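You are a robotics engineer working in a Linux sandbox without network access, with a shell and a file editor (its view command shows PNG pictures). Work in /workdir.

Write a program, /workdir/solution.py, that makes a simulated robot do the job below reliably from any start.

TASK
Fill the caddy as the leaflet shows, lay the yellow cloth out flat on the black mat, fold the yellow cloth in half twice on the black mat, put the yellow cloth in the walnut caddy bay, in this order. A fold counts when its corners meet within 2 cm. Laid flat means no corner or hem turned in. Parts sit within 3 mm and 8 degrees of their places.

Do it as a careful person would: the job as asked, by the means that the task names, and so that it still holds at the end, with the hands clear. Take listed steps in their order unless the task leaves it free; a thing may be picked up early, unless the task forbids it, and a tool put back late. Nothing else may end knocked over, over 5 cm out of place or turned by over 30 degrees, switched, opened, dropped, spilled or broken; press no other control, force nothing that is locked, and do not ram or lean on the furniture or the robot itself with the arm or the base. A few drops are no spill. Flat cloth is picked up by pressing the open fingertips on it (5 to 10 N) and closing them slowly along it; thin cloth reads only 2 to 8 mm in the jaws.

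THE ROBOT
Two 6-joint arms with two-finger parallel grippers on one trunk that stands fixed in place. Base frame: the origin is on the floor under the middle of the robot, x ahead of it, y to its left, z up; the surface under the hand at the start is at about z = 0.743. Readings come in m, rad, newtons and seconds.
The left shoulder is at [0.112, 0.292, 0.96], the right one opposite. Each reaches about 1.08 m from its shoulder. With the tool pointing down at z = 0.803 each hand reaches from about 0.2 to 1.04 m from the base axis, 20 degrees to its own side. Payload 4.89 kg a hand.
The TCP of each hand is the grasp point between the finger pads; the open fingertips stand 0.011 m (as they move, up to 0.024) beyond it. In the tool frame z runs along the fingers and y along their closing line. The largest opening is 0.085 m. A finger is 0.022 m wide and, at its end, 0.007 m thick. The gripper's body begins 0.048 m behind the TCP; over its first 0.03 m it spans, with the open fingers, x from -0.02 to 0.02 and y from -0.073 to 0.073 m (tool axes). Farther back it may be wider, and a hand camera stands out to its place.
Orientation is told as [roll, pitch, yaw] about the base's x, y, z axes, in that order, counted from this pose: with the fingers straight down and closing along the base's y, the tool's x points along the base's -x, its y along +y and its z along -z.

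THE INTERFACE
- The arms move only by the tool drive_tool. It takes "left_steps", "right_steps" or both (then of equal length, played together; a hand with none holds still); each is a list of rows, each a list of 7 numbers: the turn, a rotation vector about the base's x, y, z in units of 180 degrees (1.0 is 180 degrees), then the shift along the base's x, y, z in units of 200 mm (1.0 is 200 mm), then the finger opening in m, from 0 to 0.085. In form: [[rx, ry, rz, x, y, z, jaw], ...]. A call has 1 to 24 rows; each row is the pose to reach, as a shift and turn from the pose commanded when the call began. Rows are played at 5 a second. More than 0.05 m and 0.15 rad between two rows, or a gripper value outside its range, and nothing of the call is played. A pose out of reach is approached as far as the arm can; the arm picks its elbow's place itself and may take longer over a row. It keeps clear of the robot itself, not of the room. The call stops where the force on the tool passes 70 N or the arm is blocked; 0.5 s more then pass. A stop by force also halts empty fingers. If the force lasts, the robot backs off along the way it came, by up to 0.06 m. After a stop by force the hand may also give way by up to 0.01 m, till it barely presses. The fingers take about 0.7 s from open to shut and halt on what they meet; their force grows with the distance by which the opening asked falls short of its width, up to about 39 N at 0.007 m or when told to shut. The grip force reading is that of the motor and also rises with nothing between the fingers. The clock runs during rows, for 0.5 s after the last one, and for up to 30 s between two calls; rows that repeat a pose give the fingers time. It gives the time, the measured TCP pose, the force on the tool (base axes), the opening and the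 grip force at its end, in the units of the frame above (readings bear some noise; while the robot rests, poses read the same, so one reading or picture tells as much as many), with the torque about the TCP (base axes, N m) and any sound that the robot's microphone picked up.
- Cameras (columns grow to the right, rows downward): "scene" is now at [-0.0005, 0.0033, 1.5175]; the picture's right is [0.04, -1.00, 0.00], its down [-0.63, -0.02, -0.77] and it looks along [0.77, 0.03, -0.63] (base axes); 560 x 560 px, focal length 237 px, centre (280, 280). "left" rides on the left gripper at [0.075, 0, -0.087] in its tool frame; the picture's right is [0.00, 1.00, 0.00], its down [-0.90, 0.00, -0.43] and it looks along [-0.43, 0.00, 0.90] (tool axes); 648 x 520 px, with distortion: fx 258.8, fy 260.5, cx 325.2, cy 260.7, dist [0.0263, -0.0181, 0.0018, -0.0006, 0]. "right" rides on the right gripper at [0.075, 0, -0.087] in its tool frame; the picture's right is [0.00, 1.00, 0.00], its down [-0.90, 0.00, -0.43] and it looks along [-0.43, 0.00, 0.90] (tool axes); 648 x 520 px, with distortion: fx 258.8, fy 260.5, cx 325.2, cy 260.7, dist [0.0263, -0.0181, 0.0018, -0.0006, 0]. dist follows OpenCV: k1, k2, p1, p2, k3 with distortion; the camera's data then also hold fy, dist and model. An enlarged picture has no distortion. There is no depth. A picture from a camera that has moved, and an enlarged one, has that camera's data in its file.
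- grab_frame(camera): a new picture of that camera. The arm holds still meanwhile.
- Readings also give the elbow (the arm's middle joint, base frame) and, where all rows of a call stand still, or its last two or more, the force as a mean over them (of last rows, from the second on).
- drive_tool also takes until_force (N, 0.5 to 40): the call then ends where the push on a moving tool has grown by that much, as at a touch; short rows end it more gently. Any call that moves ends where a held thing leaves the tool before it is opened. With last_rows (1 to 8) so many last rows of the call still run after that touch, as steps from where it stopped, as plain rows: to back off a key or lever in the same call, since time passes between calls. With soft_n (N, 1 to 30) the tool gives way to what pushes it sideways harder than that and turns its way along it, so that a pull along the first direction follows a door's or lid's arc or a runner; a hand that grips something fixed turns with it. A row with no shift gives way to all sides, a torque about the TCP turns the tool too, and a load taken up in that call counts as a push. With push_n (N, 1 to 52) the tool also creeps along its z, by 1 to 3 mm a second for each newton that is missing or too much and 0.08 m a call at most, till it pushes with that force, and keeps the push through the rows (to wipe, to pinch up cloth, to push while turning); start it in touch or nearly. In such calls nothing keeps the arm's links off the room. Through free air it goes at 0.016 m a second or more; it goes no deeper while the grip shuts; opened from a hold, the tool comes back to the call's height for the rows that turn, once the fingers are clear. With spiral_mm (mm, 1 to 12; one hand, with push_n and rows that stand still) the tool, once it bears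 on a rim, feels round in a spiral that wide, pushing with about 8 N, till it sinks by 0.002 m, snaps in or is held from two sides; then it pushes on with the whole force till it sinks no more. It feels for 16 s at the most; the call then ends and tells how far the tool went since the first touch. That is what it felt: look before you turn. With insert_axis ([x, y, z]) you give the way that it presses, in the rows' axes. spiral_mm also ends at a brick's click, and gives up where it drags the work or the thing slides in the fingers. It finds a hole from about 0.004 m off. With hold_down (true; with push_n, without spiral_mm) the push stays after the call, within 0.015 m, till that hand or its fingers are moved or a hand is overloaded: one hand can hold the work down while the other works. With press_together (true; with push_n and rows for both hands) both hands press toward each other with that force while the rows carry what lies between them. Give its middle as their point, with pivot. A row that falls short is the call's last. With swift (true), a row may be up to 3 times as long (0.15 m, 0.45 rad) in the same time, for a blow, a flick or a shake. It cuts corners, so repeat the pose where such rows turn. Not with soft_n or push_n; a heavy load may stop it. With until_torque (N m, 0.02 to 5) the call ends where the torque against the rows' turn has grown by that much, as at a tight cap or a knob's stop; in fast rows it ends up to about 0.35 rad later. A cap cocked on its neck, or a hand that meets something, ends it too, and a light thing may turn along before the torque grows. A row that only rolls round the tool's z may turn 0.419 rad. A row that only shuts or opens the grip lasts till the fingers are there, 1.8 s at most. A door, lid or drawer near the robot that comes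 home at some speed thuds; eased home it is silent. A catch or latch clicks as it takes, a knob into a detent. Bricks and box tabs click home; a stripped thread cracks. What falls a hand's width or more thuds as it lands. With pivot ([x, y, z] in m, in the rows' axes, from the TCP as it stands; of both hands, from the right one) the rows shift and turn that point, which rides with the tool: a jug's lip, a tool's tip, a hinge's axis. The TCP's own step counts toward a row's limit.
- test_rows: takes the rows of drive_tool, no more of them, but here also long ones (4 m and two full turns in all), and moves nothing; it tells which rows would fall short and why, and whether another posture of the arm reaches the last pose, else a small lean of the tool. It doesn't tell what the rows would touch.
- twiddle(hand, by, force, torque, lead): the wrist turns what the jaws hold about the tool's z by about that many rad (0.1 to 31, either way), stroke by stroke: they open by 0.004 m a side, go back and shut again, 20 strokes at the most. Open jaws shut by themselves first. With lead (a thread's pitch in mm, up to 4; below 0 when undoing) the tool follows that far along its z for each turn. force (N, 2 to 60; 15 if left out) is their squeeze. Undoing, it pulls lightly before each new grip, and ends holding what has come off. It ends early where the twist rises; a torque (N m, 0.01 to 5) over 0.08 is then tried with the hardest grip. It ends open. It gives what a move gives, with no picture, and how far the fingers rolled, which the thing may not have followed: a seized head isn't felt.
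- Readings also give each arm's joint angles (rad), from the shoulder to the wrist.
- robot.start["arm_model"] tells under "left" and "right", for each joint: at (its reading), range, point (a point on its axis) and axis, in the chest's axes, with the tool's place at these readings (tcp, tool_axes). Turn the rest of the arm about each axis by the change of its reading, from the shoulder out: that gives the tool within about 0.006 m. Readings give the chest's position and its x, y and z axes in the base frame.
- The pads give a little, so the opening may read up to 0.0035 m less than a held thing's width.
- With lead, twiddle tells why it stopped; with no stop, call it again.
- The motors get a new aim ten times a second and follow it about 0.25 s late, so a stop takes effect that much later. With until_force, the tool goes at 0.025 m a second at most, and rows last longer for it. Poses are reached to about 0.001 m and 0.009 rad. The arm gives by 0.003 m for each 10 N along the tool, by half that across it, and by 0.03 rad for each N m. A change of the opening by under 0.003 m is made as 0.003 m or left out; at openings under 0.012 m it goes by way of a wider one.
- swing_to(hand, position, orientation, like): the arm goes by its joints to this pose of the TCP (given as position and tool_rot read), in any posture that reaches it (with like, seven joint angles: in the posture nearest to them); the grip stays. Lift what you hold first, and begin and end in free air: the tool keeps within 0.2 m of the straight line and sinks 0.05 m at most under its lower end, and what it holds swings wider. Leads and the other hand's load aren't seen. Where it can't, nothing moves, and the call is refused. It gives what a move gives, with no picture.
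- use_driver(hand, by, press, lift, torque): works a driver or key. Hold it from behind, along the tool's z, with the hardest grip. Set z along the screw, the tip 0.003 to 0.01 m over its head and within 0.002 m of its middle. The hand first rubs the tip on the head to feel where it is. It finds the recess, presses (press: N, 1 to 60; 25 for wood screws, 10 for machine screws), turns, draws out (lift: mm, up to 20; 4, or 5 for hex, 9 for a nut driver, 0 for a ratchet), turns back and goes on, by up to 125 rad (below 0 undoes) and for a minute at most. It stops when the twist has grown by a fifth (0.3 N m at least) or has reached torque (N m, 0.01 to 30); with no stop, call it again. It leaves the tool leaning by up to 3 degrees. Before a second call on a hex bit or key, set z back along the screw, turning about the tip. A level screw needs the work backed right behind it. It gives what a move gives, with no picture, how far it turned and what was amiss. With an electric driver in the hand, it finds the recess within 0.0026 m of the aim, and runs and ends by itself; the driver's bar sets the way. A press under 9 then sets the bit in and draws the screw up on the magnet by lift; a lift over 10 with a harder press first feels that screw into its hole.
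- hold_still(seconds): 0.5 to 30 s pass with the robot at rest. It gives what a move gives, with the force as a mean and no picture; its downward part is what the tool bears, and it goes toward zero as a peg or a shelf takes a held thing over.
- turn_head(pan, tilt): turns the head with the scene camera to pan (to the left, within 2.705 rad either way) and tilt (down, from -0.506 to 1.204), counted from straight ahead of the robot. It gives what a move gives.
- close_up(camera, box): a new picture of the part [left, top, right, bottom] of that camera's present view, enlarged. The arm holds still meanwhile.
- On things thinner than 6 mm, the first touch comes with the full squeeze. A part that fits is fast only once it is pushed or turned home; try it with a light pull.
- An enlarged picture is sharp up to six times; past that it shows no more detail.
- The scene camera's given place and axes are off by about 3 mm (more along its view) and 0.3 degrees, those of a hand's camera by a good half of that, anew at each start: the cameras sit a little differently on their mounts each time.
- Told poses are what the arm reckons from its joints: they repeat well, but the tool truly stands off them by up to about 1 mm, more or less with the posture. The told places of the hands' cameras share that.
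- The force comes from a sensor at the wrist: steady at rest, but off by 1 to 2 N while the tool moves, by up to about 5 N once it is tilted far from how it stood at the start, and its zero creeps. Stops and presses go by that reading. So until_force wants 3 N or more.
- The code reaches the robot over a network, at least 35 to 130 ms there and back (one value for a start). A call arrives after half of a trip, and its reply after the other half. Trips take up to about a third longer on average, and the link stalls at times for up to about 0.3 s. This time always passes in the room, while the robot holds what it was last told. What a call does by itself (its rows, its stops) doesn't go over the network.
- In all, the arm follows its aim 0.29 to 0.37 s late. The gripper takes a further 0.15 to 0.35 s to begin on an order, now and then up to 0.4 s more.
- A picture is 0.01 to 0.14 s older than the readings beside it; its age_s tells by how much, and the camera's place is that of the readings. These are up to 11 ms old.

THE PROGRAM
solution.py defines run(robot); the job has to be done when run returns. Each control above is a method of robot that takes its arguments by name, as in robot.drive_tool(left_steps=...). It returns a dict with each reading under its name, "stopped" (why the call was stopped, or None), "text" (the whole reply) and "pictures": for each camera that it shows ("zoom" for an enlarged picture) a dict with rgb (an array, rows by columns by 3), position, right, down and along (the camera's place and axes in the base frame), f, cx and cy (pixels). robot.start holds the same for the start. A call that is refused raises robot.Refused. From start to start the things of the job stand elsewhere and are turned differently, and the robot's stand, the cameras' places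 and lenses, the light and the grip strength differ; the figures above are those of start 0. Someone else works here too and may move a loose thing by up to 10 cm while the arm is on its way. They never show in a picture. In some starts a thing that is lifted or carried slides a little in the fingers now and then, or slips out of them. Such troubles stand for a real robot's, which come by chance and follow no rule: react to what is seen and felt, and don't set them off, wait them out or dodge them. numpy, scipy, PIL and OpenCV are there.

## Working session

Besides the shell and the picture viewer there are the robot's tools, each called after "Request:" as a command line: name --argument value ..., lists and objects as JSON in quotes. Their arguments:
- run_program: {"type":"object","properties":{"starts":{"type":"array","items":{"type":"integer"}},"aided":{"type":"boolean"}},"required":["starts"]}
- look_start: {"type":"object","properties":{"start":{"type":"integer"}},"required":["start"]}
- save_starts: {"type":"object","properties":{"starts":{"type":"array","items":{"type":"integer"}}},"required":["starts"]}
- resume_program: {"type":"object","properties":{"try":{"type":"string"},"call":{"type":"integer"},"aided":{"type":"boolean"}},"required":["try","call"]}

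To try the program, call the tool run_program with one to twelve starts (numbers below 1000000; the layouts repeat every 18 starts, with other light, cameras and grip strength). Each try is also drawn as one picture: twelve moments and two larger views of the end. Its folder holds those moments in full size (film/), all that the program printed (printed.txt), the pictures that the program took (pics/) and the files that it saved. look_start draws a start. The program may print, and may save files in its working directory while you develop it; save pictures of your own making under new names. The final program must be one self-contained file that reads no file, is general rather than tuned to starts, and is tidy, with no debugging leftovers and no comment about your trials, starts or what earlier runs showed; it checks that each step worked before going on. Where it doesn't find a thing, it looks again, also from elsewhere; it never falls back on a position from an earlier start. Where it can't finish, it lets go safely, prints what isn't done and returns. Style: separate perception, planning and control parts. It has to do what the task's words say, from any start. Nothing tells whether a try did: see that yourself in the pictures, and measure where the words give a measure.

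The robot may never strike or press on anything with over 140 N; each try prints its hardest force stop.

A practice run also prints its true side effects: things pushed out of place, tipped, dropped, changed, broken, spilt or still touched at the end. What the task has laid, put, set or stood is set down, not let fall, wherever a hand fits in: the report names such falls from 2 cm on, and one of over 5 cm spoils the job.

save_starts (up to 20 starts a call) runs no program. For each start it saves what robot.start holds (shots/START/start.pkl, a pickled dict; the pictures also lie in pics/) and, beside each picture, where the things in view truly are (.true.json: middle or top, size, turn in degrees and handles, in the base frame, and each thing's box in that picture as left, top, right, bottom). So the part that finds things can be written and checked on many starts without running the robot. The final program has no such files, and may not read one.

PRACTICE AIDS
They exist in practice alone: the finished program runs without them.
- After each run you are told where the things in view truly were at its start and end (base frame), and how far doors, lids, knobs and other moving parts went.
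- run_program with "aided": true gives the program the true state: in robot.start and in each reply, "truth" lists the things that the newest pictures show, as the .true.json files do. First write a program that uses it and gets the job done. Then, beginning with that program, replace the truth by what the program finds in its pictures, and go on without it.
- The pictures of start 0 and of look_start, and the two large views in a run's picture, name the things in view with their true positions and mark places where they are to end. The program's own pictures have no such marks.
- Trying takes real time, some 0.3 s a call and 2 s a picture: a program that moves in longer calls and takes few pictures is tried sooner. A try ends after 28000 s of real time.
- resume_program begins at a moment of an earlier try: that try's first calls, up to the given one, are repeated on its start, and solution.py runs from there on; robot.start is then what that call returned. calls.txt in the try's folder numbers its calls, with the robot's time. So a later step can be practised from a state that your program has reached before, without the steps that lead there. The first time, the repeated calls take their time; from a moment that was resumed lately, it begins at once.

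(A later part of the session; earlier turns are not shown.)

```bash
cd /workdir; cat src/b9zz_plan_fold.py src/b1_kit.py
```

```text
# =============================================================================
# Planning: folding the cloth and drawing it into the bay
# =============================================================================
# The folds are planned in a level frame whose origin lies between the fingertips as the first fold ends. Its x runs
# from the crease to the open edge and its y to the left.

HEM_INSET = 0.014
HALF_SPAN = CLOTH_SIDE / 2 - HEM_INSET
HALVED = np.array([[0.133, CLOTH_SIDE / 2 + 0.002], [0.133, -CLOTH_SIDE / 2 - 0.002]])
CREASE_GRIP, CORNER_GRIP = np.array([0.004, 0.02 - HALF_SPAN]), np.array([-0.013, 0.02])
FOLD_SITES = ((-0.12, 0.025), (-0.14, 0.022), (-0.158, 0.015), (-0.095, 0.025), (-0.07, 0.028), (-0.04, 0.028), (-0.025, 0.028))
SCOOP_GAP = 0.002


def tips_at(xy, z, axes, jaw=0.0):
    """The pose with the fingertips so high over a point of the mat."""
    return Pose(at_height(xy, MAT_Z + z) - axes[:, 2] * fingertip_reach(jaw), axes)


def scoop_at(xy, z, axes, jaw):
    """The pose of a leaning hand with the edge of its lower pad over a point, and that finger so high over the mat."""
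    side, reach = -np.sign(axes[2, 1]), fingertip_reach(jaw)
    drop = min((axes @ [x * FINGER_WIDTH / 2, side * (jaw / 2 + FINGER_THICKNESS), reach])[2] for x in (-1, 1))
    return Pose(at_height(xy - (axes @ [0.0, side * jaw / 2, reach])[:2], MAT_Z + z - drop), axes)


def within_reach(arm, pose):
    """The pose leaned about its fingertips, away from the shoulder, as far as the reach asks."""
    return pose if arm.spare(pose) > 0.006 else over_fingertips(arm, fingertips(pose), *yaw_and_lean(pose.axes))


def placed(steps, frame, arms):
    """Steps given in a frame, in the base frame."""
    return [replace(step, ways={hand: [within_reach(arms[hand], frame @ pose) for pose in way] for hand, way in step.ways.items()})
            for step in steps]


def halving():
    """Lets the cloth hang doubled from the middles of its side hems, lays it down toward the robot, and lifts it again."""
    def ways(*stages):
        return {hand: [tips_at((x, OUTWARD[hand] * HALF_SPAN), z, tool_axes(-OUTWARD[hand] * np.pi / 2, (lean, 0.0)))
                       for x, z, lean in stages] for hand in HANDS}

    return [Step(ways((0.225, 0.17, 0.0)), settle=2, holding=HANDS),
            Step(ways((0.21, 0.14, 0.1), (0.13, 0.105, 0.3), (0.06, 0.06, 0.55), (0.0, 0.016, 0.8)), settle=1, holding=HANDS),
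            Step(ways((0.08, 0.1, 0.4)), holding=HANDS)]


def taking_hem(corner):
    """Takes both layers of the halved cloth's right-hand hem, at the crease and near the open corner at this place.

    The right hand lifts the crease for the left one to take it over. The left one then lifts the hem, so that the right
    hand can get a finger under both layers and follow them to their corner.
    """
    straight, mirrored, sideways = tool_axes(-np.pi / 2, (0.8, 0.0)), tool_axes(np.pi / 2, (0.8, 0.0)), tool_axes(0.0, (0.0, 0.7))
    fanned = turn(-0.8 * straight[:, 1] * np.sign(straight[2, 1])) @ straight
    lifted = tips_at((0.002, -HALF_SPAN), 0.028, mirrored)
    backed = lifted.shifted(-0.045 * mirrored[:, 2])
    raised = tips_at(CREASE_GRIP + (0.011, 0.0), 0.05, straight)
    entry, grip = np.array([0.054, corner[1]]), corner + CORNER_GRIP
    return [
        Step({}, {LEFT: 0.02}, settle=3),
        Step({LEFT: [tips_at((-0.04, HALF_SPAN), 0.024, straight)], RIGHT: [lifted]}, holding=(RIGHT,)),
        Step({LEFT: [scoop_at(CREASE_GRIP + (-0.049, 0.036), 0.004, fanned, 0.03)]}, {LEFT: 0.03}, 0.15, 1),
        Step({LEFT: [scoop_at(CREASE_GRIP + (0.0, 0.016), SCOOP_GAP, fanned, 0.03)]}, speed=0.06, settle=1),
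        Step({}, {RIGHT: 0.02}, settle=3),
        Step({RIGHT: [backed]}),
        Step({RIGHT: [backed.shifted(np.array([0.0, -0.06, 0.05])), scoop_at(entry - (0.0, 0.07), 0.06, sideways, 0.04)]},
             {RIGHT: 0.04}, 0.22),
        Step({LEFT: [scoop_at(CREASE_GRIP, SCOOP_GAP, straight, 0.03)]}, speed=0.06, settle=1),
        Step({LEFT: [tips_at(CREASE_GRIP, 0.012, straight)]}, {LEFT: 0.0}, settle=2, holding=(LEFT,)),
        Step({LEFT: [raised], RIGHT: [scoop_at(entry - (0.0, 0.025), 0.03, sideways, 0.04)]}, speed=0.08, settle=1, holding=(LEFT,)),
        Step({RIGHT: [scoop_at(entry - (0.0, 0.008), SCOOP_GAP + 0.001, sideways, 0.04),
                      scoop_at(entry + (0.0, 0.022), SCOOP_GAP, sideways, 0.04)]}, speed=0.05, settle=1),
        Step({LEFT: [raised, tips_at(CREASE_GRIP, 0.02, straight)],
              RIGHT: [scoop_at(grip - (back, 0.0), SCOOP_GAP, sideways, 0.04) for back in (0.03, 0.0)]}, speed=0.05, settle=1),
        Step({RIGHT: [tips_at(grip, 0.012, sideways)]}, {RIGHT: 0.0}, settle=2, holding=HANDS),
    ]


def turning_over(corners):
    """Turns the hem held over like a page, till the right of these two open corners lies on the left one.

    The first step ends with the hem in the air and the left corner in the right hand's view.
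    """
    def arc(start, end, height, angle):
        return start + (end - start) * (1 - np.cos(angle)) / 2, 0.018 + height * dist(start, end) / 2 * np.sin(angle)

    crease_end = CREASE_GRIP * (1, 0) + corners[0] - (HALVED[0, 0], 0.042)
    corner_end = corners[0] + (CORNER_GRIP[0], -0.038)
    angles = np.linspace(0, np.pi, 13)[1:]
    left = [tips_at(*arc(CREASE_GRIP, crease_end, 0.85, angle), tool_axes(angle - np.pi / 2, (0.8 + 0.45 * np.sin(angle), 0.0)))
            for angle in angles]
    right = [tips_at(*arc(corners[1] + CORNER_GRIP, corner_end, 0.9, angle), tool_axes(0.0, (0.0, max(0.0, 0.7 * (1 - angle / 1.9)))))
             for angle in angles]
    return [
        Step({LEFT: left[:8], RIGHT: right[:8]}, speed=0.08, settle=1, holding=HANDS),
        Step({LEFT: left[8:], RIGHT: right[8:]}, speed=0.08, settle=1, holding=HANDS),
        Step({RIGHT: [right[-1].shifted(np.array([0.0, 0.02, 0.0]))]}, {LEFT: 0.02, RIGHT: 0.04}, 0.035, 1),
        Step({LEFT: [left[-1].shifted(np.array([-0.04, 0.0, 0.008]))], RIGHT: [right[-1].shifted(np.array([0.0, 0.02, 0.03]))]}, speed=0.06),
    ]


def fold_frames(arms, mat, obstacles):
    """The frames in which both folds can be made clear of the things, each with its stages, the handiest first."""
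    found, script = [], halving()[:2] + taking_hem(HALVED[1]) + turning_over(HALVED)
    for site in FOLD_SITES:
        frame = mat @ level_pose(*site, 0.0)
        stages = stages_of(placed(script, frame, arms))
        if all(room(arms[hand], hand_body(jaw), pose, obstacles, girth=0.055) > 0.002
               for stage in stages for hand, (pose, jaw) in stage.items()) and all(
                capsule_gap(*(arms[hand].capsules(*stage[hand]) for hand in HANDS)) > 0.004 for stage in stages):
            leaning = max(dist(stage[hand][0].axes[:, 2], frame.axes @ wanted[hand][0].axes[:, 2])
                          for stage, wanted in zip(stages, stages_of(script)) for hand in HANDS)
            found.append((round(leaning, 2), frame, stages))
    return [option[1:] for option in sorted(found, key=lambda option: option[0])]


def plan_halving_holds(arms, corners, obstacles):
    """Holds on the middles of the two hems of the flat cloth that face the most to the left and the right; or None."""
    middles = (corners + np.roll(corners, -1, 0)) / 2
    for side in np.argsort(-middles[:, 1])[:2]:
        holds = []
        for hand, hem in zip(HANDS, (side, (side + 2) % 4)):
            inward = unit(corners.mean(0) - middles[hem])
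            pinch = Pinch(middles[hem] + HEM_INSET * inward, across(inward), inward, MAT_Z, 0.004, 0.0, CREASE_JAW)
            pose = fingertip_pose(arms[hand], pinch.spot, MAT_Z, bearing(inward), pinch.jaw)
            if pose is not None and room(arms[hand], hand_body(pinch.jaw), pose, obstacles) > 0.004:
                holds.append(Hold(hand, pinch, pose, 0.0, 0.0))
        if len(holds) == 2:
            return holds
    return None


def drawing_in(grip, yaw, caddy):
    """Draws the folded cloth by its crease, gripped at a point with this yaw, low over the rim and down into the bay."""
    bay, final = caddy.to_base([*BAY_CENTRE, 0.0])[:2], bearing(caddy.axes[:, 0])
    away, side = heading(yaw - np.pi / 2), heading(final + np.pi / 2)

    def over_bay(*stages):
        return {RIGHT: [tips_at(bay + y * side, z, tool_axes(final)) for y, z in stages]}

    start = [tips_at(grip + shift * away, z, tool_axes(yaw)) for shift, z in ((0.002, 0.012), (0.03, 0.02))]
    return [Step({RIGHT: start + over_bay((0.21, 0.02), (0.15, 0.062))[RIGHT]}, speed=0.07, settle=1, holding=(RIGHT,)),
            Step(over_bay((0.08, 0.062), (0.04, 0.04), (0.0, 0.025), (-0.052, 0.018)), speed=0.07, settle=1, holding=(RIGHT,)),
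            Step(over_bay((-0.068, 0.018)), {RIGHT: 0.032}, 0.03, 1),
            Step(over_bay((-0.068, 0.12)))]


def plan_smoothing(arm, stack, goal, obstacles):
    """A press that draws the corner of the stack's topmost layer to a goal; or None."""
    top = stack.outer - 0.012 if stack.top is None else stack.top
    spot = stack.pose.to_base([*np.minimum(top, stack.outer) - 0.02, stack.ground + 0.004])
    return press_at(arm, obstacles, spot, 0.02, goal[:2] - stack.pose.to_base([*top, 0.0])[:2])


def smoothing_goal(stack, caddy):
    """Where to draw the topmost layer's corner: on the mat to the others; in the bay to its walls, which stop the others."""
    if is_in_bay(stack.corners, caddy):
        return caddy.to_base([*np.add(BAY_CENTRE, np.array(BAY_SIZE) / 2) - (0.004, 0.007), 0.0])
    return stack.pose.to_base([*stack.outer - (0.002, 0.004), 0.0])


# =============================================================================
# What the things of the job look like, and where the leaflet puts the parts
# =============================================================================

TABLE_Z = 0.740
MAT_Z = 0.743
MAT_SIDE = 0.37
CADDY_Z = 0.774
CADDY_SIZE = (0.324, 0.220)
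HOLE_DEPTH = 0.016
BAY_Z = 0.746
BAY_CENTRE = (-0.056, 0.0)
BAY_SIZE = (0.196, 0.204)
LEAFLET_SIZE = (0.193, 0.42, 0.265)
PEN_SOCKET = (0.066, 0.0, 0.008)
CLOTH_SIDE = 0.295

# Colours are mixtures of (share, mean, spread) in redness, blueness and log brightness against the table nearby.
MAT_DARKER = 0.5
GROUND = {
    "table": [(0.75, (0.0, 0.0, 0.0), (0.025, 0.02, 0.12)), (0.25, (0.05, -0.02, -0.25), (0.08, 0.04, 0.4))],
    "mat": [(0.8, (0.0, 0.0, -0.5), (0.016, 0.016, 0.11)), (0.2, (0.0, 0.0, -0.9), (0.03, 0.03, 0.45))],
}
PAINTS = {
    "amber": [(0.7, (0.45, -0.82, -0.44), (0.06, 0.2, 0.35)), (0.3, (0.22, -0.36, -0.4), (0.1, 0.13, 0.4))],
    "beech": [(1.0, (0.19, -0.32, 0.17), (0.04, 0.05, 0.25))],
    "black": [(0.8, (-0.03, 0.0, -0.8), (0.04, 0.04, 0.4)), (0.2, (-0.02, 0.01, 0.3), (0.04, 0.04, 0.45))],
    "blue": [(1.0, (-0.31, 0.44, -0.33), (0.11, 0.14, 0.35))],
    "cork": [(1.0, (0.25, -0.43, -0.07), (0.04, 0.06, 0.32))],
    "felt": [(1.0, (-0.05, -0.06, -0.4), (0.06, 0.05, 0.25))],
    "green": [(1.0, (-0.47, -0.28, 0.08), (0.11, 0.07, 0.28))],
    "lid": [(0.4, (-0.08, -0.24, 0.05), (0.09, 0.11, 0.25)), (0.4, (-0.37, -0.22, -0.25), (0.08, 0.05, 0.22)),
            (0.2, (-0.05, -0.01, 0.62), (0.05, 0.06, 0.3))],
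    "mint": [(1.0, (-0.13, -0.12, 0.12), (0.04, 0.04, 0.3))],
    "olive": [(0.7, (-0.1, -0.45, -0.45), (0.06, 0.07, 0.27)), (0.3, (-0.16, -0.24, -0.43), (0.06, 0.08, 0.25))],
    "pine": [(1.0, (0.09, -0.26, 0.43), (0.04, 0.04, 0.25))],
    "umber": [(0.45, (0.15, -0.18, -1.1), (0.06, 0.05, 0.35)), (0.3, (0.03, -0.07, -0.5), (0.07, 0.04, 0.4)),
              (0.25, (0.26, -0.23, -1.05), (0.045, 0.045, 0.27))],
    "white": [(0.55, (-0.03, -0.06, 0.3), (0.04, 0.04, 0.3)), (0.45, (0.04, -0.15, 0.25), (0.04, 0.04, 0.3))],
    "cloth": [(0.7, (0.19, -0.95, 0.4), (0.04, 0.07, 0.25)), (0.3, (0.18, -0.78, 0.0), (0.06, 0.17, 0.55))],
    "walnut": [(1.0, (0.2, -0.22, -0.25), (0.035, 0.04, 0.3))],
}


@dataclass(frozen=True)
class Kind:
    """A kind of thing that stands on the origin of its frame.

    profile: from the foot up, (height, size of the section there, paint of the band below), in mm; a round section
    has one size and a square one two. hold: the height at which it is gripped, and bite: how far the fingertips
    reach beyond that point.
    """
    name: str
    profile: tuple
    top: str
    hold: float = 0.0
    bite: float = 0.0

    @property
    def height(self):
        return self.profile[-1][0] / 1000

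    @property
    def is_round(self):
        return len(self.profile[0][1]) == 1

    @property
    def is_reversible(self):
        return len(self.profile) == 2

    def size_at(self, height):
        heights, sizes = [row[0] for row in self.profile], np.array([row[1] for row in self.profile])
        return np.array([np.interp(height * 1000, heights, column) for column in sizes.T]) / 1000


OIL = Kind("oil bottle", ((0, (34,), "amber"), (23.5, (34,), "amber"), (56, (34,), "white"), (62, (34,), "amber"),
                          (73, (18.5,), "amber"), (88, (18.5,), "black")), "black", 0.045, 0.015)
SOAP = Kind("soap bottle", ((0, (28,), "white"), (23, (28,), "white"), (48, (28,), "mint"), (54, (28,), "white"),
                            (66, (18,), "white"), (80, (18.4,), "green")), "green", 0.038, 0.015)
PEN = Kind("pen", ((0, (13,), "white"), (58, (13,), "white"), (58.1, (14,), "blue"), (88, (14,), "blue")), "blue", 0.070, 0.014)
CORK = Kind("cork block", ((0, (22, 50), "cork"), (46, (22, 50), "cork")), "cork", 0.033, 0.013)
TIN = Kind("wax tin", ((0, (44.5,), "olive"), (26, (44.5,), "olive"), (26.1, (45.6,), "olive"), (36, (45.6,), "olive")),
           "lid", 0.029, 0.010)
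APPLICATOR = Kind("applicator", ((0, (35,), "felt"), (14, (35,), "felt"), (21, (35,), "beech"), (28, (20,), "beech"),
                                 (41, (25.4,), "beech"), (50, (21,), "beech")), "beech", 0.040, 0.012)
STICK = Kind("filler stick", ((0, (13, 13), "umber"), (52, (13, 13), "umber")), "umber", 0.038, 0.014)
HOLDER = Kind("pen holder", ((0, (170, 44), "pine"), (24, (170, 44), "pine")), "pine")


@dataclass(frozen=True)
class Hole:
    """A hole in the caddy's own frame (x toward its back), and the kind of part that belongs in it."""
    kind: Kind
    centre: tuple
    size: tuple


HOLES = (  # in the order of the leaflet's steps
    Hole(OIL, (0.1281, 0.0764), (0.035,)),
    Hole(SOAP, (0.1300, 0.0202), (0.029,)),
    Hole(CORK, (0.1340, -0.0763), (0.023, 0.051)),
    Hole(PEN, (0.1340, -0.0280), (0.014,)),
    Hole(APPLICATOR, (0.0779, 0.0202), (0.036,)),
    Hole(TIN, (0.0779, 0.0775), (0.0455,)),
    Hole(STICK, (0.0739, -0.0241), (0.014, 0.014)),
    Hole(STICK, (0.0739, -0.0571), (0.014, 0.014)),
    Hole(STICK, (0.0739, -0.0901), (0.014, 0.014)),
)
```

```bash
cd /workdir; cat src/b2_see.py; grep -n "find_moved_caddy\|refind_caddy" -r src
```

```text
# =============================================================================
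# Perception: colours, edges and the fixed things on the table
# =============================================================================

def ramp(value, low, high):
    return np.clip((value - low) / (high - low), 0.0, 1.0)


def colours(view):
    """Redness and blueness (log ratios to green) and brightness of the white-balanced picture."""
    rgb = cv2.GaussianBlur(view.rgb.astype(np.float32), (0, 0), 0.8) * view.gain.astype(np.float32)
    logs = np.log(rgb + 4.0)
    return logs[..., 0] - logs[..., 1], logs[..., 2] - logs[..., 1], rgb[..., 1]


def table_colour(view):
    """How far each pixel looks like the table's teal top, from 0 to 1."""
    red, blue, _ = colours(view)
    return ramp(-red, 0.05, 0.13) * ramp(blue, -0.2, -0.1) * ramp(-blue, -0.3, -0.18)


def grey_gain(rgb):
    """The gains that make the middle one of these colours grey."""
    logs = np.log(rgb.reshape(-1, 3).astype(float) + 2.0)
    return np.exp(-np.median(logs - logs[:, 1:2], axis=0))


def level_pose(x, y, yaw, z=0.0):
    return Pose(np.array([x, y, z], float), turn_z(yaw))


def corners_of(centre, size, z):
    signs = np.array([[-1, -1], [1, -1], [1, 1], [-1, 1]])
    return np.column_stack([np.asarray(centre) + signs * np.asarray(size) / 2, np.full(4, z)])


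def rim(centre, size, z, spacing, margin=0.002):
    """Points along a level circle or rectangle, and their outward normals."""
    if len(size) == 1:
        angles = np.linspace(0, 2 * np.pi, max(12, int(np.pi * size[0] / spacing)), endpoint=False)
        normals = np.column_stack([np.cos(angles), np.sin(angles), 0 * angles])
        return at_height(centre, z) + normals * size[0] / 2, normals
    points, normals = [], []
    corners = corners_of(centre, size, z)
    for a, b in zip(corners, np.roll(corners, -1, 0)):
        along = unit(b - a)
        for step in np.linspace(margin, dist(a, b) - margin, max(3, int(dist(a, b) / spacing))):
            points.append(a + along * step)
            normals.append(np.cross(along, UP))
    return np.array(points), np.array(normals)


def picture_normals(view, points, normals):
    """Pixels of level outline points, the outline's outward direction there, and pixels per metre across it."""
    pixels = view.project(points)
    tangent = view.project(points + 1e-3 * np.cross(UP, normals)) - pixels
    outward = view.project(points + 1e-3 * normals) - pixels
    direction = np.column_stack([tangent[:, 1], -tangent[:, 0]]) / np.linalg.norm(tangent, axis=1, keepdims=True)
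    scale = np.sum(direction * outward, axis=1)
    return pixels, direction * np.sign(scale)[:, None], np.abs(scale) * 1e3


def steepest_step(image, pixels, directions, reach, rising=False):
    """Offsets (px) to the steepest step of the image along each direction, and how steep it is."""
    longest = float(np.max(reach))
    offsets = np.arange(-longest - 3, longest + 3.01, 0.5)
    sideways = np.column_stack([-directions[:, 1], directions[:, 0]])
    line = pixels[:, None] + offsets[:, None] * directions[:, None]
    profile = sum(sample(image, line + k * sideways[:, None]) for k in (-1.5, 0.0, 1.5)) / 3
    slope = ndimage.gaussian_filter1d(profile.reshape(*line.shape[:2], -1), 2.0, axis=1, order=1) * 2
    slope = slope.mean(-1) if rising else np.sqrt((slope ** 2).mean(-1))
    allowed = np.abs(offsets) <= np.broadcast_to(reach, len(pixels))[:, None]
    best = np.argmax(np.where(allowed, slope, -np.inf), axis=1)
    before, peak, after = (slope[np.arange(len(best)), best + k] for k in (-1, 0, 1))
    is_peak = (peak >= before) & (peak >= after)
    nudge = 0.25 * (after - before) / np.maximum(2 * peak - before - after, 1e-6)
    return offsets[best] + np.where(is_peak, nudge, 0.0), np.where(is_peak, peak, 0.0)


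def best_match(grid, layers, yaws):
    """The level pose that best fits a template: layers of (map, [(centre, size, weight), ...]) rectangles."""
    best = (-np.inf, None)
    half = int(0.3 / grid.step)
    local = Grid((-half * grid.step,) * 2, ((half + 0.5) * grid.step,) * 2, grid.step).points(0.0)
    for yaw in yaws:
        xy = (local @ turn_z(yaw))[..., :2]
        score = 0.0
        for image, boxes in layers:
            masks = [(np.all(np.abs(xy - centre) <= np.array(size) / 2, -1), weight) for centre, size, weight in boxes]
            kernel = sum(mask * weight / mask.sum() for mask, weight in masks)
            score = score + cv2.filter2D(image, -1, kernel.astype(np.float32), borderType=cv2.BORDER_CONSTANT)
        row, column = np.unravel_index(np.argmax(score), score.shape)
        if score[row, column] > best[0]:
            best = (score[row, column], level_pose(*grid.to_xy((column, row)), yaw))
    return best


def border_boxes(size, width, weight):
    """Template rectangles that frame a rectangle from outside (width > 0) or inside (width < 0)."""
    x, y = size
    return [((s * (x + width) / 2, 0), (abs(width), y), weight / 4) for s in (-1, 1)] + \
           [((0, s * (y + width) / 2), (x, abs(width)), weight / 4) for s in (-1, 1)]


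def find_mat(view):
    """The black mat: a square that is not teal, framed by teal."""
    grid = Grid((0.1, -0.8), (1.4, 0.8), 0.005)
    teal = grid.rectify(view, table_colour(view), MAT_Z)
    red, blue, _ = colours(view)
    grey = grid.rectify(view, 1 - ramp(np.hypot(red, blue), 0.1, 0.2), MAT_Z)
    size = (MAT_SIDE, MAT_SIDE)
    score, pose = best_match(grid, [(teal, border_boxes(size, 0.02, 1.0) + border_boxes(size, -0.02, -1.0)),
                                    (grey, [((0, 0), size, 0.5)])], np.radians(np.arange(-44, 45, 2)))
    return pose if score > 0.8 else None


def find_caddy(view):
    """The walnut caddy: a brown rectangle with dark holes at one end."""
    grid = Grid((0.1, -0.9), (1.4, 0.8), 0.004)
    red, blue, bright = colours(view)
    brown = ramp(red, 0.05, 0.13) * ramp(blue, -0.55, -0.4)
    shade = np.log(cv2.GaussianBlur(bright, (0, 0), view.focal[0] * 0.015) + 4) - np.log(bright + 4)
    holes = [(hole.centre, np.resize(hole.size, 2) * 0.8, 1 / len(HOLES)) for hole in HOLES]
    frame = border_boxes(CADDY_SIZE, 0.02, -0.5) + border_boxes(CADDY_SIZE, -0.02, 0.5) + [((0, 0), CADDY_SIZE, 0.5)]
    layers = [(grid.rectify(view, brown, CADDY_Z), frame), (grid.rectify(view, np.clip(shade, -0.5, 0.5), CADDY_Z), holes)]
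    _, coarse = best_match(grid, layers, np.radians(np.arange(-180, 180, 10)))
    score, pose = best_match(grid, layers, bearing(coarse.axes[:, 0]) + np.radians(np.arange(-8, 8.1, 1)))
    return pose if score > 0.65 else None


def find_leaflet(view, mat):
    """The leaflet's stand, by the line where its sheet meets the table behind the mat."""
    grid = Grid(mat.p[:2] + (0.1, -0.55), mat.p[:2] + (0.6, 0.45), 0.004)
    teal = grid.rectify(view, table_colour(view), TABLE_Z)
    front, width = -LEAFLET_SIZE[0] / 2, LEAFLET_SIZE[1]
    boxes = [((front - 0.012, 0), (0.02, width), 1.0), ((front + 0.02, 0), (0.035, width), -1.0),
             ((front + 0.012, width / 2 + 0.03), (0.02, 0.04), 0.2), ((front + 0.012, -width / 2 - 0.03), (0.02, 0.04), 0.2)]
    score, pose = best_match(grid, [(teal, boxes)], np.radians(np.arange(-30, 31, 2)))
    return pose if score > 0.7 else None


def mat_outline(mat, eye):
    """The mat's outline as seen from eye: its lower edge on the sides that face the eye."""
    points, normals = rim((0, 0), (MAT_SIDE, MAT_SIDE), MAT_Z, 0.008, margin=0.025)
    facing = np.sum((mat.to_local(eye) - points) * normals, axis=1) > 0
    points[facing, 2] = TABLE_Z
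    return points, normals


def caddy_outline(holes):
    """The rims of the bay and of these holes."""
    rims = [rim(BAY_CENTRE, BAY_SIZE, CADDY_Z, 0.012, margin=0.01)]
    rims += [rim(hole.centre, hole.size, CADDY_Z, 0.003) for hole in holes]
    return np.concatenate([r[0] for r in rims]), np.concatenate([r[1] for r in rims])


def nudge(values):
    """The small change of pose given by three shifts and a rotation vector."""
    return Pose(np.array(values[:3], float), turn(values[3:6]))


def slid(pose, values):
    """The pose shifted in x and y and turned about the vertical."""
    return Pose(pose.p + (values[0], values[1], 0.0), turn_z(values[2]) @ pose.axes)


def best_slide(outlines, reach=0.03, step=0.0015):
    """The level shift that lays these (view, points, outward normals) outlines best on dark-to-light edges."""
    shifts = Grid.around((0, 0), reach, step).points(0.0).reshape(-1, 1, 3)
    score = 0.0
    for view, points, normals in outlines:
        logs = np.log(cv2.GaussianBlur(view.rgb.mean(2, dtype=np.float32), (0, 0), 1.0) + 8.0)
        inner, outer = (view.project(points + shifts + side * step * normals) for side in (-1, 1))
        rise = np.clip(sample(logs, outer) - sample(logs, inner), -0.3, 0.3)
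        score = score + np.mean(rise * view.shows(inner, 2) * view.shows(outer, 2), axis=1)
    return shifts[np.argmax(score), 0]


def first_fit(sightings, things):
    """Rough poses of the things as the hands' cameras see them, and the turn of the scene camera that agrees."""
    def outlines(poses, cameras, names):
        return [(view, poses[name].to_base(points), normals @ poses[name].axes.T)
                for view, name, points, normals in sightings if view.camera in cameras and name in names]

    things = {name: pose.shifted(best_slide(outlines(things, HANDS, [name]))) for name, pose in things.items()}
    scene = outlines(things, ["scene"], things)
    camera, middle = scene[0][0].pose, scene[0][1].mean(0)
    swing = turn_between(unit(camera.to_local(middle + best_slide(scene))), unit(camera.to_local(middle)))
    return things, {"scene": [0, 0, 0, *Rotation.from_matrix(swing).as_rotvec()], LEFT: [0] * 6, RIGHT: [0] * 6}


def adjust(sightings, things, cameras, reaches=(0.005, 0.003, 0.0015, 0.0015)):
    """Fits the level poses of things, and the mounting errors of cameras, to the edges in the pictures.

    sightings: (view, name of a thing, outline points, their normals); cameras: a first guess of each one's error.
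    Returns the things' poses, the cameras' errors, and for each sighting the share of its points that lie on an edge.
    """
    names = list(things)
    spread = np.concatenate([[0.02, 0.02, 0.1]] * len(names)
                            + [[0.003, 0.003, 0.005] + [0.005] * 3 if c == "scene" else [0.0015] * 3 + [0.003] * 3
                               for c in cameras])

    def unpack(x):
        x = x * spread
        poses = {name: slid(things[name], x[3 * i:3 * i + 3]) for i, name in enumerate(names)}
        return poses, {c: nudge(x[3 * len(names) + 6 * i:][:6]) for i, c in enumerate(cameras)}

    def misses(x, edges):
        poses, errors = unpack(x)
        return [np.sum((view.corrected(errors).project(poses[name].to_base(points)) - found) * directions, axis=1) / scale
                for view, name, points, found, directions, scale, _ in edges]

    x = np.concatenate([np.zeros(3 * len(names)), *cameras.values()]) / spread
    for reach in reaches:
        poses, errors = unpack(x)
        edges = []
        for view, name, points, normals in sightings:
            pixels, directions, scale = picture_normals(view.corrected(errors), poses[name].to_base(points),
                                                        normals @ poses[name].axes.T)
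            seen = view.shows(pixels, margin=8)
            offsets, steep = steepest_step(view.rgb.mean(2, dtype=np.float32), pixels, directions,
                                           np.clip(reach * scale, 2.0, 40.0), rising=True)
            good = seen & (steep > 1.0)
            edges.append((view, name, points[good], (pixels + offsets[:, None] * directions)[good],
                          directions[good], scale[good], seen.sum()))
        noise = max(reach / 6, 0.0003)

        def residuals(x):
            scaled = np.concatenate(misses(x, edges)) / noise
            return np.concatenate([np.sign(scaled) * np.sqrt(np.log1p(scaled ** 2)), x])

        x = optimize.least_squares(residuals, x, max_nfev=25).x
    shares = [np.sum(np.abs(miss) < 0.001) / max(edge[-1], 1) for miss, edge in zip(misses(x, edges), edges)]
    return (*unpack(x), shares)


def refind_caddy(view, caddy, holes):
    """The caddy by the rims of its bay and of these empty holes; None where they aren't seen near their places."""
    points, normals = caddy_outline(holes)
    shift = best_slide([(view, caddy.to_base(points), normals @ caddy.axes.T)], reach=0.0075, step=0.001)
    poses, _, shares = adjust([(view, "caddy", points, normals)], {"caddy": caddy.shifted(shift)}, {}, (0.003, 0.0015, 0.001))
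    return poses["caddy"] if shares[0] > 0.5 else None


def silhouette(view, pose, pieces, grow=0):
    """The picture mask of convex pieces at a pose."""
    mask = np.zeros(view.rgb.shape[:2], np.uint8)
    for piece in pieces:
        hull = cv2.convexHull(np.clip(view.project(pose.to_base(piece)), -4000, 4000).astype(np.float32))
        cv2.fillConvexPoly(mask, np.round(hull * 8).astype(np.int32), 1, shift=3)
    return cv2.dilate(mask, np.ones((2 * grow + 1,) * 2, np.uint8)) if grow else mask


def own_hand_mask(view, tool, jaw):
    """Where a hand's camera sees that hand."""
    base = slab(0.041, [(-0.066, -0.045, 0.045), (-0.095, -0.06, 0.06)])
    return silhouette(view, tool, finger_pieces(jaw) + [base], grow=int(0.025 * view.focal[0]))
src/g_fold.py:68:    find_moved_caddy(rig, world)
src/e_parts.py:49:def find_moved_caddy(rig, world):
src/e_parts.py:141:    caddy = refind_caddy(view, world.bench.caddy, [plan.hole] * 2 + world.empty_holes)
src/e_parts.py:243:            find_moved_caddy(rig, world)
src/b2_see.py:239:def refind_caddy(view, caddy, holes):
```

```bash
cd /workdir; cat src/e_parts.py; cat dev.py | head -120
```

```text
# =============================================================================
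# The job, second stage: filling the caddy
# =============================================================================

OVERLOOK_Z = 1.07
HOVER = 0.022


def overlook(rig, hand, spot, yaw):
    """Brings a hand up and over, till its camera looks down on this spot."""
    pose = rig.arm[hand].leaning(at_height(np.asarray(spot[:2]) + 0.04 * heading(yaw), OVERLOOK_Z), yaw)
    rig.move({hand: [risen(rig, hand, OVERLOOK_Z - 0.02), pose]}, jaw=MAX_JAW, speed=0.24, spin=0.72, settle=2)


def survey(rig, world, wanted, fallen, hands, offset):
    """Finds these kinds of parts, the pen holder and whatever else stands on these hands' sides of the table."""
    mat = world.bench.mat
    areas = {hand: mat.to_base(corners_of((0.125, 0.27 * OUTWARD[hand]), (0.65, 0.7), TABLE_Z)) for hand in hands}
    step_aside(rig, *HANDS)
    views = [rig.zoom("scene", area) for area in areas.values()]
    for hand, area in areas.items():
        for x, y, yaw in ((-0.08, 0.44, -1.57), (0.2, 0.44, -1.57), (0.2, 0.28, 1.57), (-0.08, 0.28, 1.57), (0.0, 0.05, 1.57)):
            overlook(rig, hand, mat.to_base([x + offset, (y - offset) * OUTWARD[hand], 0.0]), yaw * OUTWARD[hand])
            views.append(rig.zoom(hand, area))
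        step_aside(rig, hand)
    evidences = [Evidence(view, world.bench) for view in views]
    for thing, evidence in itertools.product(world.seated, evidences):
        evidence.explain(thing)
    corners = np.vstack(list(areas.values()))
    grid = Grid(corners.min(0), corners.max(0), 0.004)
    world.loose = find_things(evidences, world.bench, grid, wanted + [HOLDER], fallen)
    world.leftover = leftover_points(evidences, world.bench, grid)
    note('survey', views=views, found=world.loose, bench=world.bench, leftover=world.leftover, seated=world.seated, wanted=wanted, fallen=fallen)


def find_parts(rig, world, first_hands, fallen=(), shift=0.0):
    """Surveys the table till the parts for all empty holes are found, from other places each time."""
    wanted = [hole.kind for hole in world.empty_holes]
    for hands, offset in ((first_hands, 0.0), (HANDS, 0.05), (HANDS, -0.05)):
        survey(rig, world, wanted, fallen, hands, offset + shift)
        found = [thing.kind for thing in world.loose]
        fallen = [*fallen, *(kind for kind in wanted if found.count(kind) < wanted.count(kind))]
        if all(found.count(kind) == wanted.count(kind) for kind in wanted):
            return


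def find_moved_caddy(rig, world):
    """Finds the caddy with the scene camera, and takes that place for it if it is plainly another."""
    step_aside(rig, *HANDS)
    known = world.bench.caddy
    seen = find_caddy(rig.zoom("scene", corners_of(known.p[:2], (0.6, 0.6), TABLE_Z)))
    if seen is not None and dist(seen.p, known.p) > 0.008:
        world.move_caddy(known @ level_pose(*known.to_local(seen.p)[:2], wrap(bearing(known.axes.T @ seen.axes[:, 0]), np.pi)))


def travel(rig, world, hand, body, goal, but=None, **options):
    """Goes clear of everything to above a pose. Returns why it was stopped, or None."""
    way = route(rig.arm[hand], body, rig.aim[hand], goal, world.obstacles(but), world.bench)
    return rig.move({hand: way}, settle=1, **options) if way else "no clear way"


def look_closely(rig, world, hand, part):
    """The part as the hand's camera sees it now; None where it isn't near its place."""
    view = rig.zoom(hand, part.points(), margin=30)
    for other in world.loose + world.seated:
        if other is not part and other.kind is not HOLDER and dist(other.middle, view.pose.p) < dist(part.middle, view.pose.p):
            view = view.hiding(silhouette(view, other.pose, pieces_of(other.kind), grow=3))
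    evidence = Evidence(view, world.bench)
    seen = max((snap(guess, [evidence.view], level_moves(part), reaches=(0.004, 0.002, 0.001, 0.001))
                for guess in (part, refine(part, [evidence], level_moves(part), first=0.003, last=0.001))), key=lambda t: t.share)
    note('close', views=[view], found=[seen], bench=world.bench)
    return seen if seen.share > 0.33 and dist(seen.middle, part.middle) < 0.007 else None


def has_part(rig, hand):
    return rig.width(hand) > 0.004 and rig.reading[hand + "_grasp_force"] > 8


def pick_up(rig, world, plan):
    """Grips the part of a plan. Returns its pose in the tool frame, or None where it isn't held."""
    hand, part, body = plan.hand, plan.part, hand_body(plan.jaw)
    hover = plan.grasp.on(part.pose)
    hover = hover.raised(part.points()[:, 2].max() + 0.025 - body.lowest(hover))
    if travel(rig, world, hand, body, hover, jaw=plan.jaw) or rig.move({hand: hover}, speed=0.12, settle=2):
        return None
    seen = look_closely(rig, world, hand, part)
    if seen is None:
        return None
    part.pose = seen.pose
    pick = plan.grasp.on(part.pose)
    rig.move({hand: pick.at_z(hover.p[2] - 0.015)}, settle=1)
    if not rig.move({hand: pick}, until_force=5, settle=1):
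        rig.trim(hand, pick)
        rig.play({hand: [(pick, jaw) for jaw in (plan.grasp.width + 0.002, plan.grasp.width - 0.004, 0.0, 0.0)]})
        if -0.005 < rig.width(hand) - plan.grasp.width < 0.003:
            held = rig.pose(hand).inverse() @ part.pose @ level_pose(0, 0, plan.grasp.skew)
            return held.shifted(np.array([0.0, -held.to_base(plan.grasp.hold * UP)[1], 0.0]))
    let_go(rig, plan, plan.jaw)
    return None


def let_go(rig, plan, jaw):
    """Opens the hand and lifts it clear of the part."""
    hand = plan.hand
    rig.set_jaws([hand], jaw, rows=3)
    rise = plan.part.points()[:, 2].max() + 0.02 - hand_body(jaw).lowest(rig.aim[hand])
    rig.move({hand: rig.aim[hand].raised(max(rise, 0.02))}, speed=0.12)


def set_down(rig, hand, place):
    """Lowers what the hand holds till it rests."""
    if not rig.move({hand: place.raised(0.005)}, until_force=4):
        rig.move({hand: place.raised(-0.015)}, speed=0.007, until_force=3.5)


def insert(rig, hand, seat):
    """Feels what the hand holds into its hole. Returns whether it went all the way down."""
    def left():
        return rig.pose(hand).p[2] - seat.p[2]

    above = seat.raised(HOLE_DEPTH + 0.004)
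    if not rig.move({hand: above}, until_force=4, settle=1):
        rig.trim(hand, above)
        rig.move({hand: seat.raised(-0.005)}, speed=0.008, until_force=4)
    note('touch', rest=(rig.pose(hand).p - seat.p) * 1000)
    if has_part(rig, hand) and left() > 0.0015:
        rig.play({hand: [(rig.aim[hand], 0.0)] * 10}, push_n=9)
        note('push', rest=(rig.pose(hand).p - seat.p) * 1000)
    if has_part(rig, hand) and left() > HOLE_DEPTH - 0.004:
        rig.play({hand: [(rig.aim[hand], 0.0)] * 8}, push_n=9, spiral_mm=4, insert_axis=[0, 0, -1])
        note('spiral', rest=(rig.pose(hand).p - seat.p) * 1000, stopped=rig.reading['stopped'])
    return has_part(rig, hand) and abs(left()) < 0.002


def aim_at_hole(world, plan, view, seen):
    """Finds the caddy afresh in a picture taken over the hole, and moves the plan's goal with it."""
    for thing in world.seated + [seen]:
        view = view.hiding(silhouette(view, thing.pose, pieces_of(thing.kind), grow=8))
    caddy = refind_caddy(view, world.bench.caddy, [plan.hole] * 2 + world.empty_holes)
    note('caddy', shift=caddy and (caddy.p - world.bench.caddy.p) * 1000)
    if caddy:
        plan.goal = caddy @ world.bench.caddy.inverse() @ plan.goal
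        world.move_caddy(caddy)
    return caddy is not None


def bring(rig, world, plan, held):
    """Carries the part to over its goal and checks how it sits in the hand; one that has slid goes onto the mat.

    Returns its pose in the tool frame, or None where it was lost on the way.
    """
    hand, part = plan.hand, plan.part
    for _ in range(4):
        hover = (plan.goal @ held.inverse()).raised(HOVER + (HOLE_DEPTH if plan.hole else 0.0))
        stopped = travel(rig, world, hand, loaded_hand_body(plan.grasp.width, part.kind, held), hover, but=part, speed=0.18)
        if not stopped and rig.aim[hand].p[2] > hover.p[2] + 0.004:
            stopped = rig.move({hand: hover}, until_force=5, settle=1)
        note('carried', rig=rig, hand=hand, held=held, part=part, stopped=stopped)
        if not has_part(rig, hand):
            return None
        tool = rig.pose(hand)
        gripped = Thing(part.kind, tool @ held)
        view = rig.zoom(hand, np.vstack([gripped.points(), gripped.pose.p - 0.03 * UP]), margin=45)
        seen = find_in_hand(part.kind, view, tool, held)
        note('inhand', share=seen.share, d=(seen.middle - gripped.middle) @ tool.axes * 1000, tilt=np.degrees(dist(seen.pose.axes[:, 2], gripped.pose.axes[:, 2])), slid=has_slid(gripped.pose, seen, view.pose.p))
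        if has_slid(gripped.pose, seen, view.pose.p):
            held = tool.inverse() @ seen.pose
        elif not stopped and (plan.hole is None or aim_at_hole(world, plan, view, seen)):
            return held.shifted(np.array([0.0, tool.to_local(seen.pose.p)[1] - held.p[1], 0.0]) * (plan.hole is not None))
        restage(world, plan, tool @ held, upright=not stopped and plan.goal.axes[2, 2] > 0.95)
    return held


def restage(world, plan, pose, upright):
    """Makes a free place on the mat the goal of a part that is now at this pose."""
    axes = turn_between(pose.axes[:, 2], UP) @ pose.axes if upright else pose.axes
    plan.goal, plan.hole = resting_at(plan.part.kind, staging_spot(world, plan.part), axes), None


def carry_out(rig, world, plan):
    """Takes a part and sets it down. Returns whether it is known where all the parts now are."""
    hand, part = plan.hand, plan.part
    step_aside(rig, *(other for other in HANDS if other != hand))
    held = pick_up(rig, world, plan)
    if held is None:
        return False
    rig.move({hand: rig.aim[hand].raised(0.024)}, speed=0.04 if part.pose.p[2] > MAT_Z + 0.002 else 0.1)
    held = bring(rig, world, plan, held)
    if held is not None and plan.hole and not insert(rig, hand, plan.goal @ held.inverse()):
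        rig.move({hand: rig.aim[hand].raised(HOVER)}, speed=0.05)
        restage(world, plan, rig.pose(hand) @ held, upright=True)
        held = bring(rig, world, plan, held) if has_part(rig, hand) else None
    if held is not None and plan.hole is None:
        set_down(rig, hand, plan.goal @ held.inverse())
    if held is None or not has_part(rig, hand):
        rig.move({hand: risen(rig, hand, TRAVEL_Z)})
        return False
    part.pose, part.tumbled = Pose(at_height((rig.pose(hand) @ held).p, plan.goal.p[2]), plan.goal.axes), False
    let_go(rig, plan, plan.release_jaw)
    note('put', rig=rig, hand=hand, part=part, goal=plan.goal)
    if plan.hole:
        world.seat(part, plan.hole)
    return True


def make_room(rig, world, part, attempt):
    """Draws a part that can't be gripped away from what is in the way. Returns whether there was a way to do that."""
    options = list(itertools.islice(plan_nudges(rig.arm, part, world), 1 + attempt // 3))
    if not options:
        return False
    hand, press = options[-1]
    note('nudge', hand=hand, at=fingertips(press.pose), shift=press.shift)
    step_aside(rig, *(other for other in HANDS if other != hand))
    if not travel(rig, world, hand, hand_body(0.0), press.pose.raised(0.04), jaw=0.0):
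        stroke(rig, {hand: press}, force=4)
    return True


def choose_move(arms, parts, hole, world):
    plans = filter(None, (plan_next_move(arms, part, hole, world) for part in parts))
    return min(plans, key=lambda plan: (plan.hole is None, plan.cost), default=None)


def fill_hole(rig, world, hole):
    """Sets a part into this hole, looking for the parts afresh whenever one is not where it was expected."""
    for attempt in range(14):
        parts = [part for part in world.loose if part.kind is hole.kind]
        plan = choose_move(rig.arm, parts, hole, world)
        if parts and plan is None and not any(make_room(rig, world, part, attempt) for part in parts):
            world.leftover = world.leftover[:0]
            plan = choose_move(rig.arm, parts, hole, world)
        note('plan', name=hole.kind.name, plan=plan and (plan.hand, plan.hole is not None, round(plan.cost, 2), plan.jaw))
        meant_for_hole = plan is not None and plan.hole is not None
        if plan is None or not carry_out(rig, world, plan):
            find_parts(rig, world, HANDS, [hole.kind], 0.02 * (attempt % 3 - 1))
            if not parts and not any(part.kind is hole.kind for part in world.loose):
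                raise Unfinished(f"the {hole.kind.name} was not found")
        elif hole not in world.empty_holes:
            return
        elif meant_for_hole:
            find_moved_caddy(rig, world)
    raise Unfinished(f"the {hole.kind.name} could not be set into its hole")


def fill_caddy(rig, world):
    find_parts(rig, world, [LEFT])
    for hole in HOLES:
        fill_hole(rig, world, hole)
    world.leftover = world.leftover[:0]
    note('filled')
"""dev harness: loads src/*.py into one namespace and wraps the robot with logging"""
import glob, time, pickle, os, sys, json
import numpy as np
from PIL import Image
for _f in sorted(glob.glob('/workdir/src/*.py')):
    exec(compile(open(_f).read(), _f, 'exec'), globals())
np.set_printoptions(precision=4, suppress=True, linewidth=200)
_LOG=None
def log(*a):
    global _LOG
    if _LOG is None: _LOG=open('log.txt','a')
    print(*a,file=_LOG,flush=True)
class Spy:
    def __init__(s,robot,start=None):
        s.r=robot; s.Refused=robot.Refused; s.start=robot.start; s.truth=robot.start.get('truth'); s.n=0; s.things={}
        s.note(robot.start)
        if 'arm_model' not in s.start or len(s.start['pictures'])<3:
            st=dict(robot.hold_still(seconds=0.5)); st['arm_model']=pickle.load(open('/workdir/shots/0/start.pkl','rb'))['arm_model']
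            st['pictures']={}
            for c in ('scene','left','right'):
                r=robot.grab_frame(camera=c); st['pictures'][c]=r['pictures'][c]; s.note(r)
            s.start=st
    def note(s,r):
        if r.get('truth'):
            s.truth=r['truth']
            for t in s.truth: s.things[t['name']]=t
    def __getattr__(s,name):
        def f(**kw):
            t=time.time(); r=getattr(s.r,name)(**kw); s.n+=1; s.note(r)
            m=f"#{s.n} {name} real {time.time()-t:.1f} t={r.get('time')}"
            m+=' '+str({k:v for k,v in kw.items() if 'steps' not in k})
            for h in ('left','right'):
                if (h+'_steps' in kw or name=='hold_still') and name!='test_rows':
                    m+=f" | {h} n={len(kw.get(h+'_steps',[]))} {r[h+'_position']} {r[h+'_tool_rot']} w={r[h+'_width']} g={r[h+'_grasp_force']} F={r[h+'_wrist_force']}"
            if r.get('stopped'): m+=' STOP '+r['stopped'][:90]
            extra=[k for k in r if k not in KNOWN and not k.startswith(('left','right','chest')) and 'times;' not in k]
            if extra and name!='test_rows': m+=' EXTRA '+str({k:r[k] for k in extra})
            if name=='test_rows': m+=' '+r['text'][:300]
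            log(m); return r
        return f
KNOWN={'stopped','text','time','head pan, tilt','truth','pictures','taken'}
_N=[0]
def save(img,tag=''):
    img=np.ascontiguousarray(img).copy()
    if tag: cv2.putText(img,tag,(5,img.shape[0]-8),0,0.6,(0,255,255),1)
    Image.fromarray(img).save(f'v{_N[0]:03d}.png'); _N[0]+=1
def load_view(png):
    d=json.load(open(png[:-4]+'.json')); d['rgb']=np.array(Image.open(png).convert('RGB')); return View(d,os.path.basename(png)[4:-4])
def log_sightings(s,b): pickle.dump((s,b),open('sight.pkl','wb'))
def draw_pieces(v,pose,pieces,img=None,col=(255,0,0)):
    img=v.rgb.copy() if img is None else img
    for p in pieces:
        h=cv2.convexHull(np.clip(v.project(pose.to_base(p)),-4000,4000).astype(np.float32)); cv2.polylines(img,[np.round(h*8).astype(np.int32)],True,col,1,cv2.LINE_AA,3)
    return img
NAMES={'table oil bottle':OIL,'wood soap bottle':SOAP,'touch up pen':PEN,'cork block':CORK,'wax tin':TIN,'wax applicator':APPLICATOR,'filler stick':STICK,'pen holder':HOLDER}
BENCH=[None]; LOOK=[True]; SPY=[None]; _K=[0]
def nearest_true(kind,p):
    c=[t for t in (SPY[0].truth or []) if NAMES.get(t['name']) is kind]
    return min(c,key=lambda t:dist(t['centre'],p)) if c else None
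def vs_truth(th):
    t=nearest_true(th.kind,th.middle)
    if t is None: return 'no truth'
    return f"true-est {((t['centre']-th.middle)*1000).round(1)} tilt {t.get('tilt')} yaw {t.get('yaw')} (est {np.degrees(bearing(th.pose.axes[:,0])):.0f})"
def note(tag,**k):
    aided=SPY[0] is not None and SPY[0].truth is not None
    cl=SPY[0].things.get('yellow cloth') if aided else None
    if 'dump' in k: pickle.dump(k.pop('dump'),open(f'd{_K[0]:03d}_{tag}.pkl','wb'))
    if 'picture' in k: save(cv2.resize(k.pop('picture').rgb,(420,420),interpolation=cv2.INTER_AREA),tag); k['@']=SPY[0].n
    if tag=='look':
        if k['on']: save(cv2.resize(k['rig_'].zoom('scene',k['box']).rgb,(420,420),interpolation=cv2.INTER_AREA),k['what'])
    elif tag=='keep':
        v=k['rig_'].zoom('scene',k['box']); cl=SPY[0].things.get('yellow cloth')
        pickle.dump((v,k['frame'],cl),open(f"k{_N[0]:03d}_{k['what']}.pkl",'wb'))
        if k['what']!='flat': save(cv2.resize(v.rgb,(420,420),interpolation=cv2.INTER_AREA),k['what'])
        else: _N[0]+=1
    elif 'relief' in k:
        r=k.pop('relief'); C=k.pop('corners',()); P=k.pop('pinches',()); PR=k.pop('presses',None) or {}
        pickle.dump((r.views,r.grid.low+r.grid.step*r.grid.shape[0]/2,r.grid.step*r.grid.shape[0]/2,BENCH[0],cl),open(f'n{_K[0]:03d}_{tag}.pkl','wb'))
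        a,b=relief_image(r,C,cl,P,f"{_K[0]} {tag} {r.share:.2f}",presses=PR.values())
        Image.fromarray(a).save(f'v{_N[0]:03d}.png'); Image.fromarray(b).save(f'h{_N[0]:03d}.png'); _N[0]+=1
        log('>>',_K[0],tag,round(r.share,2),[round(c.flaw,1) for c in C[:4]],k,brief() if tag in ('folded','stowed','smoothed') else '','@',SPY[0].n); _K[0]+=1
    elif 'look' in k:
        rig=k.pop('look'); c=(rig.pose(LEFT).p+rig.pose(RIGHT).p)/2-0.15*UP
        if LOOK[0]: save(cv2.resize(rig.zoom('scene',c+0.22*np.array([[0,1,1],[0,-1,-1]])).rgb,(420,420),interpolation=cv2.INTER_AREA),f"{tag} {k.get('span',0):.3f}")
        log('>>',tag,k)
    elif 'views' in k:
        pickle.dump((k,SPY[0].truth),open(f'n{_K[0]:03d}_{tag}.pkl','wb'))
        v=k['views'][min(3,len(k['views'])-1)]; o=v.rgb.copy()
        for f in k.get('found',[]):
            draw_pieces(v,f.pose,pieces_of(f.kind),o); log('>>',_K[0],tag,f.kind.name,'TUMBLED' if f.tumbled else 'up' if f.upright else 'LYING',f.middle,round(f.gain),round(f.quality,2),round(f.share,2),vs_truth(f) if aided else '')
        for q in v.project(k['leftover']) if 'leftover' in k else []: cv2.circle(o,tuple(int(x) for x in np.clip(q,-9,999)),0,(255,0,255),-1)
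        Image.fromarray(o).save(f'n{_K[0]:03d}_{tag}.jpg'); _K[0]+=1
    elif 'rig' in k:
        rig=k.pop('rig'); part=k.pop('part'); h=k['hand']
        th=Thing(part.kind,rig.pose(h)@k.pop('held')) if 'held' in k else part
        if aided and tag!='picked':
            v=rig.zoom(h,th.points(),30); pickle.dump((v,th,rig.pose(h),rig.width(h),SPY[0].truth),open(f'n{_K[0]:03d}_{tag}.pkl','wb'))
            Image.fromarray(draw_pieces(v,th.pose,pieces_of(th.kind))).save(f'n{_K[0]:03d}_{tag}.jpg'); _K[0]+=1
        g=k.pop('goal',None)
        log('>>',_K[0]-1,tag,part.kind.name,k,'w',rig.width(h),vs_truth(th) if aided and tag!='picked' else '', ('goal '+vs_truth(Thing(part.kind,g))) if g and aided else '')
    elif 'view' in k:
        Image.fromarray(cv2.resize(k.pop('view').rgb,(420,340),interpolation=cv2.INTER_AREA)).save(f'c{_N[0]:03d}_{SPY[0].n}.png'); log('>>',tag,k,'@',SPY[0].n)
    else: log('>>',tag,k)
def begin(robot):
    SPY[0]=Spy(robot); return Rig(SPY[0])
def relief_image(r,corners=(),truth=None,pinches=(),tag='',px=420,presses=()):
    g=r.grid; P=g.points(0.0); P[...,2]=r.ground+r.height
    o=sample(r.views[0].rgb,r.views[0].project(P)).copy()
    hc=cv2.applyColorMap(np.clip(r.height/0.03*255,0,255).astype(np.uint8),cv2.COLORMAP_TURBO)[...,::-1]*r.mask[...,None]
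    hc[~r.seen]=(60,60,60)
    out=[]
    for im in (o,hc):
        k=px/im.shape[0]; im=cv2.resize(np.ascontiguousarray(im[::-1,::-1]),(px,px),interpolation=cv2.INTER_LINEAR)
        q=lambda xy:tuple(int(round(v)) for v in (np.array(g.shape[::-1])-0.5-g.to_pixels(xy))*k)
        if im is not None and len(out)==0:
            for c in corners:
                for e in c.edges: cv2.line(im,q(c.tip),q(c.tip+e*0.025),(0,255,0),1)
                cv2.putText(im,f'{c.flaw:.1f}',q(c.tip-c.inward*0.022+(-0.005,0.014)),0,0.42,(255,255,255),1)
            for p in pinches: cv2.line(im,q(p.spot-p.closing*p.jaw/2),q(p.spot+p.closing*p.jaw/2),(0,0,255),2)
            for p in presses: t=fingertips(p.pose); cv2.circle(im,q(t),7,(255,0,255),2); cv2.line(im,q(t),q(t+p.shift),(255,0,255),2)
```

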